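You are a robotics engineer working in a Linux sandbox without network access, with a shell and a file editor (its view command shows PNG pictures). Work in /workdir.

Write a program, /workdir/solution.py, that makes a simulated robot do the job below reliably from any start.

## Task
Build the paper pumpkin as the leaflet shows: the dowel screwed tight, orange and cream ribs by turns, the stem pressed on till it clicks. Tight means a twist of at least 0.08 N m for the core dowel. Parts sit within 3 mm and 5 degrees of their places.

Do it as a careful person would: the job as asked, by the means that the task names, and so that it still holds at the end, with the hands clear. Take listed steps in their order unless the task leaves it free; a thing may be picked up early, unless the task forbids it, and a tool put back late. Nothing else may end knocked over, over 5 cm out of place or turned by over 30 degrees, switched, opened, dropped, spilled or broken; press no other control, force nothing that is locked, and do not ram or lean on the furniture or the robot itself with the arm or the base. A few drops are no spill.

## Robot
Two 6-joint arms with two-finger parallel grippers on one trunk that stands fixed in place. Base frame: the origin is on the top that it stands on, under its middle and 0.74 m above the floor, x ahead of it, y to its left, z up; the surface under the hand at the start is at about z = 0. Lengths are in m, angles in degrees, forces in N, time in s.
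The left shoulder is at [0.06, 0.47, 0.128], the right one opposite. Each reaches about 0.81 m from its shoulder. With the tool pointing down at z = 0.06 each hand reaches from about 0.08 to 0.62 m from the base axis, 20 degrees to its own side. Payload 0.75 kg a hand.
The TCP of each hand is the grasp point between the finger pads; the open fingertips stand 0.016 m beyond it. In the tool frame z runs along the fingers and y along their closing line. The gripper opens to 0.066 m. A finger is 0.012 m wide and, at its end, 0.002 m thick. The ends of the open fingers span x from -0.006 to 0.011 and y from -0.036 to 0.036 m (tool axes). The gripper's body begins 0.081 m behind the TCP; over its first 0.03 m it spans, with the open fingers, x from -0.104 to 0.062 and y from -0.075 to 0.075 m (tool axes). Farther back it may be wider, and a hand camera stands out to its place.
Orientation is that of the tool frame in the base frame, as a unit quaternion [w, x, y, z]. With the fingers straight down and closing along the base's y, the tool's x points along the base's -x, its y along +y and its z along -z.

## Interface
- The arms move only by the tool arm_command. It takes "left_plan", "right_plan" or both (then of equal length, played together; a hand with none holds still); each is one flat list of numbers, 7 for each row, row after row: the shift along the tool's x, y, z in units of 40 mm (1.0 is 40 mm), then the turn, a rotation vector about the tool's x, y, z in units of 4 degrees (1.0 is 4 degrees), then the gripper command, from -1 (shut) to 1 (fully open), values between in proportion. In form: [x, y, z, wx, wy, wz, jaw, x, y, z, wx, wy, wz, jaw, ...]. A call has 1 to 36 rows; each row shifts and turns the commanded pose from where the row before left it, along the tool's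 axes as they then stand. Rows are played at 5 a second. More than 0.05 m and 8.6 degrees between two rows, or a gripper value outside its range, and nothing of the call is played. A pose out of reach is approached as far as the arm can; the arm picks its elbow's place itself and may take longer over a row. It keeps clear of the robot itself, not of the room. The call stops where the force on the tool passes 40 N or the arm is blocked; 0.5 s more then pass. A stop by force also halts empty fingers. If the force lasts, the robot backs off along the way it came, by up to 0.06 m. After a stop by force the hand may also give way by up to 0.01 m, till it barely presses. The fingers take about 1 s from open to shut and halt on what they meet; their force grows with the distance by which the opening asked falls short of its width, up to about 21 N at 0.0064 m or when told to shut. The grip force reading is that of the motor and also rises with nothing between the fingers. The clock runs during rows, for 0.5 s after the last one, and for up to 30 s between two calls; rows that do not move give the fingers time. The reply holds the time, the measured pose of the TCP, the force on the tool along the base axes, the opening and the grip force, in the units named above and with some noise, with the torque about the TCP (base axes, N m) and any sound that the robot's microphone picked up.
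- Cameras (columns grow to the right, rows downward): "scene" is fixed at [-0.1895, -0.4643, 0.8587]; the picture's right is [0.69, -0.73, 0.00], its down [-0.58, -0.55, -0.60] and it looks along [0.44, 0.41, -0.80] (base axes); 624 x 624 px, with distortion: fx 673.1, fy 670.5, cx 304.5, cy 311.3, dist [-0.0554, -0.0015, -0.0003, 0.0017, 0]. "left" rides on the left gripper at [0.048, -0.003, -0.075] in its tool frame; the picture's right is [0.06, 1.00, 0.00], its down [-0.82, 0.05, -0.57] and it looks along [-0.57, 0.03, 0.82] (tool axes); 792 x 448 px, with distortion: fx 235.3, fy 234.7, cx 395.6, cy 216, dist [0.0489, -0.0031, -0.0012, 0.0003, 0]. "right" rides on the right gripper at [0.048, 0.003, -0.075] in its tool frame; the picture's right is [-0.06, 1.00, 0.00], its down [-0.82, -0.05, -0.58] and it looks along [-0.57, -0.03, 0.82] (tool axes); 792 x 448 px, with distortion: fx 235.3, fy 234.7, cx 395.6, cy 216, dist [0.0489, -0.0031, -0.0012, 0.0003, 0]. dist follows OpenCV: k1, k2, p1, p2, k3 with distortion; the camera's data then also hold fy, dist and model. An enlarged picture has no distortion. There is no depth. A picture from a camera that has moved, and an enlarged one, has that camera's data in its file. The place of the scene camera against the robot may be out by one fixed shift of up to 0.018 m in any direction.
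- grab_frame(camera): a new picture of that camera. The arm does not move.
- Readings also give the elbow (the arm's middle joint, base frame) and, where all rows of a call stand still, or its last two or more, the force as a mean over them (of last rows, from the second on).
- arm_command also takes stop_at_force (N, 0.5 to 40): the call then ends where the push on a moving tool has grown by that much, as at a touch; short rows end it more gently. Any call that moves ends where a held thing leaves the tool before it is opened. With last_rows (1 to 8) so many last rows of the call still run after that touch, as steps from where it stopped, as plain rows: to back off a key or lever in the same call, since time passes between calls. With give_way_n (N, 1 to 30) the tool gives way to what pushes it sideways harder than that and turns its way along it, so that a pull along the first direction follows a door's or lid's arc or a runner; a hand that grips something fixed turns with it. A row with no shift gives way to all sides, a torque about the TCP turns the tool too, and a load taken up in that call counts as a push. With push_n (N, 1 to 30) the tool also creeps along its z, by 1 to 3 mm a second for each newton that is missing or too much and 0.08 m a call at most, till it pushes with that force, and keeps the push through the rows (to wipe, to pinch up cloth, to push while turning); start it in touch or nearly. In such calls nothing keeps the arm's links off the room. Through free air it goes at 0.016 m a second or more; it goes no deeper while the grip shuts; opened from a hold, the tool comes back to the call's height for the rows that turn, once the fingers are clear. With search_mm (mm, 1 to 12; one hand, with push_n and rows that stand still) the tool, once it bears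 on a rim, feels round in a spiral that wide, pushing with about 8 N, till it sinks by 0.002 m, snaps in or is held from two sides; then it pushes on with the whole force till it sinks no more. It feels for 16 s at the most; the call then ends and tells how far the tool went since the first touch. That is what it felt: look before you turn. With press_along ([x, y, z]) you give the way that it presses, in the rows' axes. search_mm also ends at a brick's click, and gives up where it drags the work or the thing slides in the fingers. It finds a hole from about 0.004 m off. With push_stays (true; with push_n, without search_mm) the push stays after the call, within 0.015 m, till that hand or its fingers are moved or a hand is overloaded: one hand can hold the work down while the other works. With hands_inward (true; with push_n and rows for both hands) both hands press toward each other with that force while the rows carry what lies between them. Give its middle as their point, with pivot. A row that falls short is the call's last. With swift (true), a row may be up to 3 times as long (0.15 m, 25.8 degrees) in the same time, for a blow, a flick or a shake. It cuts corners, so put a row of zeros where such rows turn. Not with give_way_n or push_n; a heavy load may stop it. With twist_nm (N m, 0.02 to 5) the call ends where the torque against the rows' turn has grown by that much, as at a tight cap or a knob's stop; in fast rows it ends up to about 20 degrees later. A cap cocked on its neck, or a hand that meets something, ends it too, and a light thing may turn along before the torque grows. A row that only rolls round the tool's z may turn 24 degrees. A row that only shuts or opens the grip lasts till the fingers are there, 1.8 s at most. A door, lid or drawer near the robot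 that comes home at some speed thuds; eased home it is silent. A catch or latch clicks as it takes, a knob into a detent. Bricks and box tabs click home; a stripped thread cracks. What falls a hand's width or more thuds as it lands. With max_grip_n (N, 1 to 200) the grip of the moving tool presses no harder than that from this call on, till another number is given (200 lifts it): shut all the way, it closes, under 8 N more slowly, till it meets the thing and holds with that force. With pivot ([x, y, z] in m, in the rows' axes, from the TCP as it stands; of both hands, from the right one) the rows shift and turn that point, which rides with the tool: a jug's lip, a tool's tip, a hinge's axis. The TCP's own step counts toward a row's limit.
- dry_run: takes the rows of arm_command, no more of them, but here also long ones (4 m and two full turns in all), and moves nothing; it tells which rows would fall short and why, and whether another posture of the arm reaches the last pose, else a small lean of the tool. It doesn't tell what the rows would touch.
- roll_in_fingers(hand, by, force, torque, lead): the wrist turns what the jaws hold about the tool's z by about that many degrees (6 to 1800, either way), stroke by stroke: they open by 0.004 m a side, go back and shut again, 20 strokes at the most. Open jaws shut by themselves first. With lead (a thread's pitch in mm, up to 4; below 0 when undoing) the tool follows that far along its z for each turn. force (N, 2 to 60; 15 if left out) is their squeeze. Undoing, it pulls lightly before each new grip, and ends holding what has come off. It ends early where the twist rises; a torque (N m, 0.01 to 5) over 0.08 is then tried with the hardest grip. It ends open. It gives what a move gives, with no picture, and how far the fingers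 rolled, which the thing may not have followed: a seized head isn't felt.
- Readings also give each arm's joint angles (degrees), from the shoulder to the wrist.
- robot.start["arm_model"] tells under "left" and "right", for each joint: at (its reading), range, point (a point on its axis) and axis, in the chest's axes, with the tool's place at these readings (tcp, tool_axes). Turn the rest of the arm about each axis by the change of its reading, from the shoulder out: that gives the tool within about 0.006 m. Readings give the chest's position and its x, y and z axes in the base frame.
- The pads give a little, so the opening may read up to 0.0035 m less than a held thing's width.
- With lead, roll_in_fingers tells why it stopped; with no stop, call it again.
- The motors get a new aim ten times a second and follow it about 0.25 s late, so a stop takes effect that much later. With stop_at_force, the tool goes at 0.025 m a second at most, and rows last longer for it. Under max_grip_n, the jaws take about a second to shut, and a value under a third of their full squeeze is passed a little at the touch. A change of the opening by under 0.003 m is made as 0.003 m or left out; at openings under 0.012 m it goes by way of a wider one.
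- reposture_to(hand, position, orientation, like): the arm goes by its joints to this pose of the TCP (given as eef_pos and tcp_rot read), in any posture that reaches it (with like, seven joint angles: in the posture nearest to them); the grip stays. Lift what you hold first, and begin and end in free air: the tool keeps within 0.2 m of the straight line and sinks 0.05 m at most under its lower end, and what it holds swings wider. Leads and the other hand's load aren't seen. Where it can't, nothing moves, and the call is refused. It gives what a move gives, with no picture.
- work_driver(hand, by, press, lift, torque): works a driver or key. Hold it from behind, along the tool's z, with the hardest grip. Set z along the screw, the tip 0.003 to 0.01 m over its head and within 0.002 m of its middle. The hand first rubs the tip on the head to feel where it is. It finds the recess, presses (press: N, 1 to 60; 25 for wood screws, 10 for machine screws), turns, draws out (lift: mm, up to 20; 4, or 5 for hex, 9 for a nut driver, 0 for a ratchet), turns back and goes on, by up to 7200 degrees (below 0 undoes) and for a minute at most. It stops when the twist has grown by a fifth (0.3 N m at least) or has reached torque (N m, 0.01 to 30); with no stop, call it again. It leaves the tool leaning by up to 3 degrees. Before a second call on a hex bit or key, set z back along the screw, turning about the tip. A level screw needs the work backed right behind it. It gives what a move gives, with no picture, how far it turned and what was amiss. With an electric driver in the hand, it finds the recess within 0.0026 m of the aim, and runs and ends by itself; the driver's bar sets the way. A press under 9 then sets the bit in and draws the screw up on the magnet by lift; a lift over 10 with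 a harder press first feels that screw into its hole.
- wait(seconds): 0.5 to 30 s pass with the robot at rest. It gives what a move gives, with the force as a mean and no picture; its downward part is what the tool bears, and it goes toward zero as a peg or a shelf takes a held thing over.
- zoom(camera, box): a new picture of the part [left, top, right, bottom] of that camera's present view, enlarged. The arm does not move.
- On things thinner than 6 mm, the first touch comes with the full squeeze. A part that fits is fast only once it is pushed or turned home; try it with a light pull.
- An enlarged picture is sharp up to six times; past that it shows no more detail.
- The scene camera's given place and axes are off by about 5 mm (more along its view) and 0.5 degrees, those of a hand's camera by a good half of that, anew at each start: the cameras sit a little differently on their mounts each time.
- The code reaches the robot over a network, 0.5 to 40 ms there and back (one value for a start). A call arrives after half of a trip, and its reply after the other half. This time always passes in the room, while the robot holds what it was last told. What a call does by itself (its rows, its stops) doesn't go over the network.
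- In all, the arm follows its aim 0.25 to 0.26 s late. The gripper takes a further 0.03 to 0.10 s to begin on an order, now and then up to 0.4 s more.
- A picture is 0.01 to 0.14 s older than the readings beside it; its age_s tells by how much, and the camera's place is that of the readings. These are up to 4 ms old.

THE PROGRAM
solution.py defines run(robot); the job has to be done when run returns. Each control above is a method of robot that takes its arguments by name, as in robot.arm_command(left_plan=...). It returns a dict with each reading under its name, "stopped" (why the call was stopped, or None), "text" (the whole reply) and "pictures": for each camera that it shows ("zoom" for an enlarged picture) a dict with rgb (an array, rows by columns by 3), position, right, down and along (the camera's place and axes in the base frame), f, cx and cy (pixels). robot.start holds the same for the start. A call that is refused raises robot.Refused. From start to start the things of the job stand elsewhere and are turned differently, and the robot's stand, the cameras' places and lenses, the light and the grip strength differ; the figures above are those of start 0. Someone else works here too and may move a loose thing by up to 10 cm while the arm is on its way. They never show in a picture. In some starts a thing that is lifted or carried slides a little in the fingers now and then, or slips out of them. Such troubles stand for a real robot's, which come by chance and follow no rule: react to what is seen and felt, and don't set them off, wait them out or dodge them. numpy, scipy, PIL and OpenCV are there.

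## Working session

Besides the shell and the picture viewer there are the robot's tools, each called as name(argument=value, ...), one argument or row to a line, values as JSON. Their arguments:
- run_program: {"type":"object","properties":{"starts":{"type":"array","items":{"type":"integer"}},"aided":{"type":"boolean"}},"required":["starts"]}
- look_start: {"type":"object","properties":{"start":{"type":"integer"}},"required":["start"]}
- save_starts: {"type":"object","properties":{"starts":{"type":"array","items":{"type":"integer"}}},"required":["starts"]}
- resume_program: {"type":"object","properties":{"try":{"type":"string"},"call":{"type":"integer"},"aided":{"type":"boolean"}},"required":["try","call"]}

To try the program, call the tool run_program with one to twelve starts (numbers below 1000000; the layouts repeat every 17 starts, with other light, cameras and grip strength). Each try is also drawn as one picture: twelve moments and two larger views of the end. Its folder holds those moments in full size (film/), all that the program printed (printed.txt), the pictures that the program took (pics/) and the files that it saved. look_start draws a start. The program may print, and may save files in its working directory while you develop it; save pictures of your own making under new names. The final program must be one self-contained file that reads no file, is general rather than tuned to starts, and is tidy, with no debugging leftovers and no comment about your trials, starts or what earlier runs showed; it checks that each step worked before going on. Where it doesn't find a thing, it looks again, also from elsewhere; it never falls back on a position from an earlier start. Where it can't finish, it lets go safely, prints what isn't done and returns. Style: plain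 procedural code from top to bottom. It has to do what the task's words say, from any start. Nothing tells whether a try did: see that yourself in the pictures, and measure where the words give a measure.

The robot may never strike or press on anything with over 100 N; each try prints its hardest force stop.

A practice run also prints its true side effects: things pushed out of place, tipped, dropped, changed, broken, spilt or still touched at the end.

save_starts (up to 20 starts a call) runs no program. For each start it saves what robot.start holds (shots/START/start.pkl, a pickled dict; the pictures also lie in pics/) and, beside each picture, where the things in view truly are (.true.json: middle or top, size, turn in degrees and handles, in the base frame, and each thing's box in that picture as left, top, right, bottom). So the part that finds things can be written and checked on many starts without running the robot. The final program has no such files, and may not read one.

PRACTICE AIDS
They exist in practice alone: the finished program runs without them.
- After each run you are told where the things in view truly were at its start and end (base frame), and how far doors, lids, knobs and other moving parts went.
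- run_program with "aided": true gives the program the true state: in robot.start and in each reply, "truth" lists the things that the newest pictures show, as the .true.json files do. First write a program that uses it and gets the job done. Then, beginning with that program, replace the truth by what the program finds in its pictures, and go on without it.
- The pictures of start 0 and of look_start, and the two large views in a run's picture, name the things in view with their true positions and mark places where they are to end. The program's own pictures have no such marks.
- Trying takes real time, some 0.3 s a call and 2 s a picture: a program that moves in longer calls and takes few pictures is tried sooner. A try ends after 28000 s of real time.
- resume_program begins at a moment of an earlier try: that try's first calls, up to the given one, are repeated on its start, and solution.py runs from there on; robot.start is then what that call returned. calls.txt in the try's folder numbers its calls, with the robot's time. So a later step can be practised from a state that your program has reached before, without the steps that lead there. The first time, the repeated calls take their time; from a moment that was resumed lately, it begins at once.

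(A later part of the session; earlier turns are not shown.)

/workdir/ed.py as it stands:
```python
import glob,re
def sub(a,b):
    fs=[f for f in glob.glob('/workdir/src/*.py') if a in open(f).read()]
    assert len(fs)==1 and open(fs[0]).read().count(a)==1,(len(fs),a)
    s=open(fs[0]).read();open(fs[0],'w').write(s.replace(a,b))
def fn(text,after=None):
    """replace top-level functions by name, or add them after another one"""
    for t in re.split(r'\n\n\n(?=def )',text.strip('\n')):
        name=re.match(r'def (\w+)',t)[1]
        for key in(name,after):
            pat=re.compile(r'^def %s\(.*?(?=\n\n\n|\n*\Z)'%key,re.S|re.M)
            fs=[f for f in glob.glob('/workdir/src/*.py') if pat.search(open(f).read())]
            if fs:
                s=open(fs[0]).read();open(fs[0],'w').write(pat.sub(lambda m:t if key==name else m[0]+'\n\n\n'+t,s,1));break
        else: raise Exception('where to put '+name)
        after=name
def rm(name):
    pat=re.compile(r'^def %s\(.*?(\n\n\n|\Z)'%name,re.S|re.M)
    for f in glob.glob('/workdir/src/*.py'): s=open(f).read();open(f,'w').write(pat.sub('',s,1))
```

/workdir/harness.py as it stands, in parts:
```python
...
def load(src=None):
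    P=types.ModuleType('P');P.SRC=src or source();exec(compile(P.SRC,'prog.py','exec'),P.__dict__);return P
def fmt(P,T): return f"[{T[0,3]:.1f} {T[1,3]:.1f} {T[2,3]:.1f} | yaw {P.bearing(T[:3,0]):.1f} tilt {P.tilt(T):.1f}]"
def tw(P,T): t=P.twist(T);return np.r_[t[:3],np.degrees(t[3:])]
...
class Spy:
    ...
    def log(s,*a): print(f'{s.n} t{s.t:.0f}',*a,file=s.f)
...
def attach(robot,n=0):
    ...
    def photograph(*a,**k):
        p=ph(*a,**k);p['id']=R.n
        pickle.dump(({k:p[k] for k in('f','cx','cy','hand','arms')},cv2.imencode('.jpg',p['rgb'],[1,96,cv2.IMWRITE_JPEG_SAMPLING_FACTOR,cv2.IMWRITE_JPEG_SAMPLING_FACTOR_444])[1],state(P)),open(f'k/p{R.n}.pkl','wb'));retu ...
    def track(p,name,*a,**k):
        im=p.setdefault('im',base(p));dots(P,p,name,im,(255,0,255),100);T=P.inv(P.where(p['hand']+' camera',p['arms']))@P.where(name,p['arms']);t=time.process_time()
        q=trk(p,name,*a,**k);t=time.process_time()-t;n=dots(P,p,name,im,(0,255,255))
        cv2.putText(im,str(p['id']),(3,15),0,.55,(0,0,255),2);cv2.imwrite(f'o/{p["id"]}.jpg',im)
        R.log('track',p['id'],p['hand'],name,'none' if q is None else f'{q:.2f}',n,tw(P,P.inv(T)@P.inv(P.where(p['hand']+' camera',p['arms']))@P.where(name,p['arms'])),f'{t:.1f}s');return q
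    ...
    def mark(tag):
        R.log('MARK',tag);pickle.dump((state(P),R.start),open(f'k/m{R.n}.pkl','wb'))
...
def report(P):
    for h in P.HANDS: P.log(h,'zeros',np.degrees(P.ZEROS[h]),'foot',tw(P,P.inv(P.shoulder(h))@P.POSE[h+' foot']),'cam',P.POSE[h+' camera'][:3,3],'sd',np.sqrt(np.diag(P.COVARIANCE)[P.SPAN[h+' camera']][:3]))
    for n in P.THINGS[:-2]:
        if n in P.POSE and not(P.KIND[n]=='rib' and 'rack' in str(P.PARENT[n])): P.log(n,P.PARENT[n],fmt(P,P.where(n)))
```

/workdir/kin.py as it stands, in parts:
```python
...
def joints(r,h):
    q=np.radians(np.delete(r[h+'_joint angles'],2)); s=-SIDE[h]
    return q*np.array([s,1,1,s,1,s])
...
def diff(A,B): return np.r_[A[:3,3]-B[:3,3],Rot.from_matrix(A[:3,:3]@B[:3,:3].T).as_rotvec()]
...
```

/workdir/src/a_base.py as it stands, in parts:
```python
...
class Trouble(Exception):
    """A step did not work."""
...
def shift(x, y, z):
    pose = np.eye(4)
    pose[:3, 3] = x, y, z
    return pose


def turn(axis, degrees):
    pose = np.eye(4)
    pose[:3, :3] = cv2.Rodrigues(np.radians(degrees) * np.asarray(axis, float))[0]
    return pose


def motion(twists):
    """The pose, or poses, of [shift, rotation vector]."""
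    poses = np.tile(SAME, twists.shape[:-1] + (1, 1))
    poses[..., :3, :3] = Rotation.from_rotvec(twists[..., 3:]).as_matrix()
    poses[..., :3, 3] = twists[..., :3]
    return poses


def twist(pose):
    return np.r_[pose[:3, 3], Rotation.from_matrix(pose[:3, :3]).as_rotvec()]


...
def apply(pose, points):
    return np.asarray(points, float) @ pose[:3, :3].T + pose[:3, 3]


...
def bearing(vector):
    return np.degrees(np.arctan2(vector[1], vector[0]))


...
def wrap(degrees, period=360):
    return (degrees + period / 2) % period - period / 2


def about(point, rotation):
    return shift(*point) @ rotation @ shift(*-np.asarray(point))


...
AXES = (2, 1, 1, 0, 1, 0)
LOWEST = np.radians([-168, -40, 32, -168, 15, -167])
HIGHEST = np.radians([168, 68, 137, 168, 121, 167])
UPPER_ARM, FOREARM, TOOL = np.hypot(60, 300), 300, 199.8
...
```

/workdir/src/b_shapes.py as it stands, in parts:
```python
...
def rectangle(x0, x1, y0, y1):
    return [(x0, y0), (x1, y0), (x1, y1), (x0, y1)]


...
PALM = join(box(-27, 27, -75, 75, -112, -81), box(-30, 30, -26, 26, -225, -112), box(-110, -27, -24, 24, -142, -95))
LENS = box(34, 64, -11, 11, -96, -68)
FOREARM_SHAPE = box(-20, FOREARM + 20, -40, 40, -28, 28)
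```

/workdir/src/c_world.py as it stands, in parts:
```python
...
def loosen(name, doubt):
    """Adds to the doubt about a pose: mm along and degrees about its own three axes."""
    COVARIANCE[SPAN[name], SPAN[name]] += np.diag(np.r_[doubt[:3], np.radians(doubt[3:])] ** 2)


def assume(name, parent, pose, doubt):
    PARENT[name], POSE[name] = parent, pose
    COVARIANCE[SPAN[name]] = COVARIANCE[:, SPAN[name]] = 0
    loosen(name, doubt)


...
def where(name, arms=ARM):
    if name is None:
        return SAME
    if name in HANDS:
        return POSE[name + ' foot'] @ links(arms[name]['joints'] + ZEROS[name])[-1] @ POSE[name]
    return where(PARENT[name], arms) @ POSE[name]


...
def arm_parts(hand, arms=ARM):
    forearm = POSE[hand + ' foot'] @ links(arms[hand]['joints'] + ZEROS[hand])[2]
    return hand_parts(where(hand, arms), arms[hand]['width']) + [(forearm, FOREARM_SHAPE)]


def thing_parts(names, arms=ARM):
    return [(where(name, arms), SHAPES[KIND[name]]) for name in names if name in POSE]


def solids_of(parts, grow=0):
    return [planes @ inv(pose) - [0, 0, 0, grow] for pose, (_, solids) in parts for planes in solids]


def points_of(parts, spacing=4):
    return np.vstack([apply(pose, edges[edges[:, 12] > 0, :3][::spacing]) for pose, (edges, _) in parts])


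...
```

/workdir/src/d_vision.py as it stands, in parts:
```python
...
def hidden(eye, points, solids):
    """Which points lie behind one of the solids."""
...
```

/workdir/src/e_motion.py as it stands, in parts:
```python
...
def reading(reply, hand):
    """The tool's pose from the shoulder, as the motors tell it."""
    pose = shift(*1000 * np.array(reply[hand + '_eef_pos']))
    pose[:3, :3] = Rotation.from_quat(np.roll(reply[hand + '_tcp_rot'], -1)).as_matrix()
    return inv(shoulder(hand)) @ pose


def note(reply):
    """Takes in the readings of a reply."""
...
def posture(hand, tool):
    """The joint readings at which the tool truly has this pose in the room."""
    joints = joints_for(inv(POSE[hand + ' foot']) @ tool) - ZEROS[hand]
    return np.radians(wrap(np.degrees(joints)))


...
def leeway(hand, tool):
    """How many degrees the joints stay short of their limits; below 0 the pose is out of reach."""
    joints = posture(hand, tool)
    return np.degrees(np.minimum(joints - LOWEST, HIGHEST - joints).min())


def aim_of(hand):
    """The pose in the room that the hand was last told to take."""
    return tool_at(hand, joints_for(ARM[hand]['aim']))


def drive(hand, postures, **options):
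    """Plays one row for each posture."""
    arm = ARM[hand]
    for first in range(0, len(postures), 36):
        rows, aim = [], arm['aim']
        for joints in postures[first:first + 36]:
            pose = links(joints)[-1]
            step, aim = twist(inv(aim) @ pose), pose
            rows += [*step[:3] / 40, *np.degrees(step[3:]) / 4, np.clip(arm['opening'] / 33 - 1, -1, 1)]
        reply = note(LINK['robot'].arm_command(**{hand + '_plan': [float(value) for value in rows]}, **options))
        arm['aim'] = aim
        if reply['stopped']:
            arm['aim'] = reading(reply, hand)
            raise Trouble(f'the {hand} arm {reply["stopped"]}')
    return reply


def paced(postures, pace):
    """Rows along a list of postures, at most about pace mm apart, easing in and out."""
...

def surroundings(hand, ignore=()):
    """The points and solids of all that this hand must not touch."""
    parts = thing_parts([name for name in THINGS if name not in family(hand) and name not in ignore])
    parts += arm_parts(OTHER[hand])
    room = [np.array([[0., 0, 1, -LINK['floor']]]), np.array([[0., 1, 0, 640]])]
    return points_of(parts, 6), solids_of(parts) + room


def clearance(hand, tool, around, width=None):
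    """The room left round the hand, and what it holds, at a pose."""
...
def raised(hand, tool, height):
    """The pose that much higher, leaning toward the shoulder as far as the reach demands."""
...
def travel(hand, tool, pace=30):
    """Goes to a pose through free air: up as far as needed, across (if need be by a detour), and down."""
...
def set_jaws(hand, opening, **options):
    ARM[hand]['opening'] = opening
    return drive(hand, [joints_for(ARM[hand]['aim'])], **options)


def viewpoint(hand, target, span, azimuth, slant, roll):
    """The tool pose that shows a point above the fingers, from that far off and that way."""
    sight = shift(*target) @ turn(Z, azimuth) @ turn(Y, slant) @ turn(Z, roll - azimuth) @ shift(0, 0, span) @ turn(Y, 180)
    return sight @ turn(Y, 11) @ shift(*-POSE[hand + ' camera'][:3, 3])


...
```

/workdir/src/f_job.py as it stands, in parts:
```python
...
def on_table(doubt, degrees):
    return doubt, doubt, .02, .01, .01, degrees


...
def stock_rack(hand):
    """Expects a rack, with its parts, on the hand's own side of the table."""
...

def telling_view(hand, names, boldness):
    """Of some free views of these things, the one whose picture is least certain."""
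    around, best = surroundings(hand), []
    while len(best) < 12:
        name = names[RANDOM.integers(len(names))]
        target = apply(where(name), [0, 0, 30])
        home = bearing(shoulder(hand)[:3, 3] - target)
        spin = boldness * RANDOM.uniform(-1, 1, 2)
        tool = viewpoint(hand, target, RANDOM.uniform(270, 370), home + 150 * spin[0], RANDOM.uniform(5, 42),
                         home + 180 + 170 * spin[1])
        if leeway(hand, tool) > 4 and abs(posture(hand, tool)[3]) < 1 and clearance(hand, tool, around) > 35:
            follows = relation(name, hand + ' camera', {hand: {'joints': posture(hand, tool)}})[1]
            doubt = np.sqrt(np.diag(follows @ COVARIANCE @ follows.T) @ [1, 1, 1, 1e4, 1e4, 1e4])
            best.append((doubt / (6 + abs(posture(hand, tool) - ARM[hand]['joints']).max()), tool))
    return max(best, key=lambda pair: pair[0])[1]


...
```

run_program(
  starts=[4],
  aided=true,
)

```text
start 4: the program ran to its end; ended at 373 s after 226 calls; force stops 0; side effects: none; picture: runs/015_start4/film.png
truly, at the start (base frame, m): pumpkin plinth middle [0.279, -0.014, 0.016], turned -109.0 degrees; orange pumpkin rib middle [0.257, 0.147, 0.062], turned -88.0 degrees; cream pumpkin rib middle [0.226, -0.225, 0.062], turned -103.0 degrees; orange pumpkin rib middle [0.3, 0.148, 0.062], turned -88.0 degrees; cream pumpkin rib middle [0.268, -0.235, 0.062], turned -103.0 degrees; orange pumpkin rib middle [0.343, 0.15, 0.062], turned -88.0 degrees; cream pumpkin rib middle [0.31, -0.245, 0.062], turned -103.0 degrees; orange pumpkin rib middle [0.386, 0.152, 0.062], turned -88.0 degrees; cream pumpkin rib middle [0.352, -0.255, 0.062], turned -103.0 degrees; orange pumpkin rib middle [0.429,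 0.153, 0.062], turned -88.0 degrees; cream pumpkin rib middle [0.394, -0.265, 0.062], turned -103.0 degrees; pumpkin crown middle [0.203, 0.169, 0.004], turned 114.0 degrees; pumpkin leaf middle [0.147, -0.329, 0.002], turned 32.0 degrees; pumpkin leaf middle [0.286, -0.347, 0.022], turned -103.0 degrees; core dowel middle [0.384, 0.264, 0.07], turned 92.0 degrees; pumpkin stem middle [0.379, -0.417, 0.035], turned -133.0 degrees
truly, at the end (base frame, m): pumpkin plinth middle [0.279, -0.014, 0.016], turned -109.0 degrees; orange pumpkin rib middle [0.257, 0.147, 0.062], turned -88.0 degrees; cream pumpkin rib middle [0.226, -0.225, 0.062], turned -103.0 degrees; orange pumpkin rib middle [0.3, 0.148, 0.062], turned -88.0 degrees; cream pumpkin rib middle [0.268, -0.235, 0.062], turned -103.0 degrees; orange pumpkin rib middle [0.343, 0.15, 0.062], turned -88.0 degrees; cream pumpkin rib middle [0.31, -0.245, 0.062], turned -103.0 degrees; orange pumpkin rib middle [0.386, 0.152, 0.062], turned -88.0 degrees; cream pumpkin rib middle [0.352, -0.255, 0.062], turned -103.0 degrees; orange pumpkin rib middle [0.429, 0.153, 0.062], turned -88.0 degrees; cream pumpkin rib middle [0.394, -0.265, 0.062], turned -103.0 degrees; pumpkin crown middle [0.203, 0.169, 0.004], turned 114.0 degrees; pumpkin leaf middle [0.147, -0.329, 0.002], turned 32.0 degrees; pumpkin leaf middle [0.286, -0.347, 0.022], turned -103.0 degrees; core dowel middle [0.384, 0.264, 0.07], turned 92.0 degrees; pumpkin stem middle [0.379, -0.417, 0.035], turned -133.0 degrees
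```

```bash
cd /workdir; python3 - <<'E'
import pickle,glob,numpy as np
np.set_printoptions(precision=2,suppress=True,linewidth=200)
o=pickle.load(open('runs/015_start4/sv.pkl','rb'))
for k in range(5):
    x=[a for a in o if a[0]==k];print(k,*[np.sqrt((a[1][3:]**2).mean(0)) for a in x],np.mean([np.diff(a[2][3:],axis=0).std(0) for a in x],0))
print(o[0][1].T)
E
```

```text
0 [0.79 0.46 2.27] [0.56 0.48 2.02] [0.77 0.34 2.13] [0.07 0.04 0.3  0.04 0.21 0.09]
1 [0.8  0.42 2.13] [1.   0.57 1.95] [0.61 0.47 2.01] [0.05 0.04 0.36 0.04 0.25 0.07]
2 [0.71 0.65 1.74] [0.69 0.27 2.24] [0.62 0.85 1.48] [0.09 0.04 0.25 0.06 0.16 0.1 ]
3 [1.13 0.13 2.14] [0.68 0.55 1.95] [0.85 0.46 2.41] [0.02 0.06 0.36 0.04 0.22 0.07]
4 [0.76 0.49 1.91] [0.89 0.43 2.46] [0.67 0.61 1.83] [0.09 0.05 0.33 0.08 0.26 0.11]
[[ 0.85  2.03  1.06 -0.97 -0.02  0.09 -1.47 -0.04  0.03 -0.93  0.06  1.02  1.12]
 [-1.26 -1.44  0.67  0.85  0.13 -0.63 -0.33 -0.06 -0.51 -0.02  0.54 -0.57  0.03]
 [ 3.28  1.37  1.08 -0.01 -2.02 -0.12 -2.51  0.38 -0.12  0.29  2.38  3.88  4.48]]
```

```bash
cd /workdir; python3 - <<'E'
from ed import *
sub("""        if reply['stopped']:
            arm['aim'] = reading(reply, hand)
            raise Trouble(f'the {hand} arm {reply["stopped"]}')
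""","""        if reply['stopped']:
            arm['aim'] = reading(reply, hand)
            raise Trouble(f'the {hand} arm {reply["stopped"]}')
        if 'out of reach' in reply['text']:
            rebase(hand, reply)
            raise Trouble(f'the {hand} arm fell short')
""")
fn('''
def rebase(hand, reply):
    """Makes the arm aim at where it is, when its aim has been lost track of."""
    ARM[hand]['aim'] = reading(reply, hand)
    try:
        note(LINK['robot'].reposture_to(hand=hand, position=reply[hand + '_eef_pos'],
                                        orientation=reply[hand + '_tcp_rot'], like=reply[hand + '_joint angles']))
    except LINK['robot'].Refused:
        pass
''','aim_of')
fn('''
def steered(hand, tool, point, share):
    """The aim that takes the hand by this share of the way, for each of six directions, to a pose."""
    here, aim = where(hand), aim_of(hand)
    miss = np.r_[apply(tool, point) - apply(here, point), twist(tool @ inv(here))[3:]]
    return about(apply(aim, point), motion(miss * share)) @ aim


def glide(hand, tool, pace=8, point=(0, 0, 0), **options):
    """Goes straight to a pose, keeping the lead that the aim has over the soft arm."""
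    postures = [posture(hand, steered(hand, tool, point, share)) for share in np.linspace(0, 1, 7)]
    return drive(hand, paced(postures, pace), **options)


def settle(hand, tool, point=(0, 0, 0), across=.7, height=1.5, tries=10):
    """Nudges a point of the hand into place; a small roll before each nudge frees the joints."""
    for _ in range(tries):
        miss = apply(tool, point) - apply(where(hand), point)
        skew = np.degrees(norm(twist(inv(where(hand)) @ tool)[3:]))
        if norm(miss[:2]) < across and abs(miss[2]) < height and skew < 1:
            return True
        aim = steered(hand, tool, point, [.7, .7, .8 * (abs(miss[2]) > .7 * height)] + [.6 * (skew > .7)] * 3)
        drive(hand, [posture(hand, aim @ about(point, turn(Z, 1.5))), posture(hand, aim)])
    return False
''','travel')
fn('''
def vantage(hand, points, span, slants=(0, 20, 40), dislike=lambda azimuth, slant: slant / 40, extra=()):
    """The handiest free pose from which the hand's camera sees these points."""
    target, around = (points.min(0) + points.max(0)) / 2, surroundings(hand, extra=extra)
    screens = solids_of(thing_parts(THINGS) + arm_parts(OTHER[hand]) + list(extra), -.3)
    views = []
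    for slant in slants:
        for azimuth in range(0, 360, 20) if slant else (0,):
            eye = apply(viewpoint(hand, target, span, azimuth, slant, 0), POSE[hand + ' camera'][:3, 3])
            cost = dislike(azimuth, slant) + 5 * hidden(eye, points, screens).mean()
            for roll in range(0, 360, 30):
                tool = viewpoint(hand, target, span, azimuth, slant, roll)
                if leeway(hand, tool) > 3:
                    views.append((cost + .3 * abs(posture(hand, tool) - ARM[hand]['joints']).max(), len(views), tool))
    for _, _, tool in sorted(views):
        if clearance(hand, tool, around) > 30:
            return tool
    if span > 500:
        raise Trouble(f'the {hand} hand finds no place to look from')
    return vantage(hand, points, span * 1.25, {*slants, 30, 50}, dislike, extra)


def cloud(name, count=40):
    """Some points of a thing, in the room."""
    points = points_of(thing_parts([name]), 1)
    return points[::len(points) // count + 1]


def look(hand, *names, needed=.5):
    """Fits these things to one close picture. Gives for each the share of its edges found."""
    points = np.vstack([cloud(name) for name in names])
    picture = photograph(hand, np.vstack([points + 6 * way for way in (X, Y, Z, -X, -Y, -Z)]), 4)
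    return [track(picture, name, needed) for name in names]
''','viewpoint')
sub("def surroundings(hand, ignore=()):","def surroundings(hand, ignore=(), extra=()):")
sub("    parts += arm_parts(OTHER[hand])\n","    parts += arm_parts(OTHER[hand]) + list(extra)\n")
sub("LOWEST = np.radians([-168, -40, 32, -168, 15, -167])\nHIGHEST = np.radians([168, 68, 137, 168, 121, 167])","LOWEST = np.radians([-120, -40, 32, -85, 20, -167])\nHIGHEST = np.radians([120, 68, 137, 85, 121, 167])")
fn('''
def find_rack(hand):
    """Looks for the hand's rack from above. Its row of ribs also fits one place on, so that is tried too."""
    rack = hand + ' rack'
    for attempt in range(5):
        corners = apply(where(rack), [(x, y, 25) for x, y in rectangle(-110, 110, -110, 110)])
        travel(hand, vantage(hand, corners, 440, (0, 15, 30), lambda azimuth, slant:
                             abs(wrap(azimuth - 140 * attempt)) / 90 + (slant == 0) * 2 if attempt else slant / 30), 40)
        picture = photograph(hand)
        assume(rack, None, POSE[rack], on_table(35, 12))
        if (track(picture, rack, .6) or 0) >= .6:
            trials = []
            for pose in [POSE[rack] @ shift(0, 43 * step, 0) for step in range(-2, 3)]:
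                assume(rack, None, pose, on_table(1, .5))
                trials.append((track(picture, rack, 2) or 0, len(trials), pose))
            assume(rack, None, max(trials)[2], on_table(3, 2))
            if (track(picture, rack, .7) or 0) >= .7:
                return
    raise Trouble(f'the {rack} is not to be found')


def calibrate(hand):
    """Learns the arm's errors from views of the plinth and of its rack."""
    known, good = ['plinth'], 0
    for _ in range(24):
        travel(hand, telling_view(hand, known, min(1, .15 + .25 * good)), 40)
        picture = photograph(hand)
        good += max([track(picture, name, .62) or 0 for name in known]) >= .62
        if good == 3 and len(known) == 1:
            stock_rack(hand)
            find_rack(hand)
            known.append(hand + ' rack')
        if good == 10:
            return
    raise Trouble(f'the {hand} hand does not find the plinth')


def pinch(point, yaw, lean=0, side=0):
    """The tool pose with the fingertips' middle at a point, from above. Its camera lies toward yaw; the
    hand leans toward that by lean, and to the left of it by side."""
    return shift(*point) @ turn(Z, yaw) @ turn(X, -side) @ turn(Y, lean) @ turn(X, 180) @ shift(*-TIP)


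def reach_for(hand, name, grasp, opening, rise):
    """Brings the open fingers round a thing from above, looking on the way."""
    ARM[hand]['opening'] = opening
    travel(hand, raised(hand, where(name) @ grasp, rise + 22))
    for height in (rise + 4, 3):
        if (look(hand, name)[0] or 0) < .5 and height > rise:
            raise Trouble(f'the {name} is not where it was')
        glide(hand, shift(0, 0, height) @ where(name) @ grasp)
        settle(hand, shift(0, 0, height if height > rise else 0) @ where(name) @ grasp, TIP, 1.5 if height > rise else .7)


def grip(hand, name, force=200):
    set_jaws(hand, 0, max_grip_n=force)
    pose = inv(where(hand)) @ where(name)
    assume(name, hand, pose, (1, 1, 1, 1.5, 1.5, 1.5))
''','telling_view')
sub("LENS = box","TIP = np.array([4.7, 0, 16])\nLENS = box")
E
cat >> harness.py <<'E'
def into(P,g): g.update({k:v for k,v in P.__dict__.items() if k!='run' and k[0]!='_'})
def truth(R,key,near=None):
    c=[t for t in R.truth if key in t['name']]
    if near is not None and c: c=[min(c,key=lambda t:np.linalg.norm(np.array(t['centre'])*1e3-near))]
    return [([round(1e3*x) for x in t['centre']],t['yaw'],t['tilt']) for t in c]
E
cat > solution.py <<'E'
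import sys;sys.path.insert(0,'/workdir')
from harness import *
def run(robot):
    P,R=attach(robot);into(P,globals())
    P.run(R);LINK['floor']=0;mark('cal');report(P)
    h='right';W=where('plinth');G=inv(W)@pinch(apply(W,[0,0,24]),60)
    reach_for(h,'plinth',G,24,10);log('miss',tw(inv(where('plinth')@G)@where(h)));grip(h,'plinth');log('width',ARM[h]['width'])
    glide(h,shift(0,0,22)@where(h));look(h,'plinth');log(fmt(where('plinth')),truth(R,'plinth'),ARM[h]['force'])
    T=where(h);T[:2,3]+=[230,-10]-where('plinth')[:2,3];glide(h,T,10);loosen('plinth',(1,1,1,3,3,3));look(h,'plinth');log(fmt(where('plinth')),truth(R,'plinth'))
    for i in range(4):
        if where('plinth')[2,3]>.7: glide(h,shift(0,0,-where('plinth')[2,3]-1)@where(h),4)
    W=where('plinth');set_jaws(h,30);assume('plinth',None,shift(*W[:2,3],0)@turn(Z,bearing(W[:3,0])),on_table(2,3));glide(h,shift(0,0,90)@where(h),15);set_jaws(h,66);look(h,'plinth');log(fmt(where('plinth')),truth(R,'plinth'))
    c=apply(where('plinth'),[0,0,50])
    travel(h,vantage(h,c[None],260,(60,),lambda az,sl:abs(wrap(az+100))/20));look(h,'plinth');mark('plinth')
    h='left';rib='orange rib 1';G=pinch([42,0,78],180);loosen(rib,(.3,.3,.1,1,.1,1))
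    reach_for(h,rib,G,20,24);look(h,rib);log('miss',tw(inv(where(rib)@G)@where(h)));mark('atrib');grip(h,rib);log('width',ARM[h]['width'],tw(POSE[rib]@G));T=where(h)
    for z in(4,8,12,16,20,30):
        glide(h,shift(0,0,z)@T,3,[0,0,80]);log(z,tw(inv(T@shift(0,0,80))@where(h)@shift(0,0,80)),ARM[h]['force']);P.photograph(h);log(truth(R,'orange',where(h)[:3,3]),truth(R,'dowel'))
    look(h,rib);log(tw(POSE[rib]@G))
    k=min(range(10),key=lambda k:abs(wrap(bearing(where('plinth')[:3,0])+36*k-170)));goal=where('plinth')@turn(Z,36*k)@shift(0,0,20)
    travel(h,shift(0,0,40)@goal@inv(POSE[rib]));look(h,'plinth',rib);look('right','plinth',rib);log(tw(POSE[rib]@G))
    P.photograph('right',apply(where(rib),[[10,0,5],[70,0,-20],[10,0,-20]]));mark('above')
E
```

```text
(no output)
```

run_program(
  starts=[0],
  aided=true,
)

```text
start 0: the program crashed; ended at 101 s after 50 calls; force stops 0; side effects: none; picture: runs/016_start0/film.png
truly, at the start (base frame, m): pumpkin plinth middle [0.384, -0.026, 0.016], turned -70.0 degrees; orange pumpkin rib middle [0.274, 0.162, 0.062], turned -89.0 degrees; cream pumpkin rib middle [0.317, -0.248, 0.062], turned -90.0 degrees; orange pumpkin rib middle [0.317, 0.163, 0.062], turned -89.0 degrees; cream pumpkin rib middle [0.36, -0.248, 0.062], turned -90.0 degrees; orange pumpkin rib middle [0.36, 0.164, 0.062], turned -89.0 degrees; cream pumpkin rib middle [0.403, -0.248, 0.062], turned -90.0 degrees; orange pumpkin rib middle [0.403, 0.165, 0.062], turned -89.0 degrees; cream pumpkin rib middle [0.446, -0.248, 0.062], turned -90.0 degrees; orange pumpkin rib middle [0.446, 0.166, 0.062], turned -89.0 degrees; cream pumpkin rib middle [0.489, -0.249, 0.062], turned -90.0 degrees; pumpkin crown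 middle [0.229, 0.055, 0.004], turned -142.0 degrees; pumpkin leaf middle [0.216, -0.343, 0.002], turned -9.0 degrees; pumpkin leaf middle [0.402, -0.353, 0.022], turned -90.0 degrees; core dowel middle [0.402, 0.277, 0.07], turned 91.0 degrees; pumpkin stem middle [0.495, -0.436, 0.01], turned 177.0 degrees
truly, at the end (base frame, m): pumpkin plinth middle [0.431, -0.029, 0.016], turned -71.0 degrees; orange pumpkin rib middle [0.274, 0.162, 0.062], turned -89.0 degrees; cream pumpkin rib middle [0.317, -0.248, 0.062], turned -90.0 degrees; orange pumpkin rib middle [0.317, 0.163, 0.062], turned -89.0 degrees; cream pumpkin rib middle [0.36, -0.248, 0.062], turned -90.0 degrees; orange pumpkin rib middle [0.36, 0.164, 0.062], turned -89.0 degrees; cream pumpkin rib middle [0.403, -0.248, 0.062], turned -90.0 degrees; orange pumpkin rib middle [0.403, 0.165, 0.062], turned -89.0 degrees; cream pumpkin rib middle [0.446, -0.248, 0.062], turned -90.0 degrees; orange pumpkin rib middle [0.446, 0.166, 0.062], turned -89.0 degrees; cream pumpkin rib middle [0.489, -0.249, 0.062], turned -90.0 degrees; pumpkin crown middle [0.229, 0.055, 0.004], turned -142.0 degrees; pumpkin leaf middle [0.216, -0.343, 0.002], turned -9.0 degrees; pumpkin leaf middle [0.402, -0.353, 0.022], turned -90.0 degrees; core dowel middle [0.402, 0.277, 0.07], turned 91.0 degrees; pumpkin stem middle [0.495, -0.436, 0.01], turned 177.0 degrees
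Traceback (most recent call last):
  File "solution.py", line 7, in run
    reach_for(h,'plinth',G,24,10);log('miss',tw(inv(where('plinth')@G)@where(h)));grip(h,'plinth');log('width',ARM[h]['width'])
    ~~~~~~~~~^^^^^^^^^^^^^^^^^^^^
  File "prog.py", line 858, in reach_for
    raise Trouble(f'the {name} is not where it was')
P.Trouble: the plinth is not where it was
```

```bash
cd /workdir; sed -n '/MARK cal/,$p' runs/016*/log.txt | cut -c1-200
```

```text
48 t97 MARK cal
48 t97 left zeros [ 0.96 -0.43 -0.25 -3.12  0.92 -1.94] foot [-3.74 -1.32 -0.89 -0.32  0.47  0.04] cam [ 40.98  -1.1  -69.98] sd [0.33 0.23 0.41]
48 t97 right zeros [ 0.01 -0.3   0.28 -0.01 -1.94 -2.96] foot [-11.01  -5.36   0.57   0.05   0.27   0.  ] cam [ 49.44   4.89 -75.08] sd [0.38 0.26 0.35]
48 t97 plinth None [378.8 -30.9 -0.0 | yaw 1.6 tilt 0.0]
48 t97 left rack None [353.3 212.1 0.0 | yaw -88.6 tilt 0.0]
48 t97 right rack None [397.1 -305.3 0.0 | yaw -90.4 tilt 0.0]
48 t97 dowel left rack [396.9 273.2 4.0 | yaw -88.6 tilt 0.0]
50 t101 track 50 right plinth 0.04 400 [ 0.  0.  0.  0. -0. -0.] 0.0s
```

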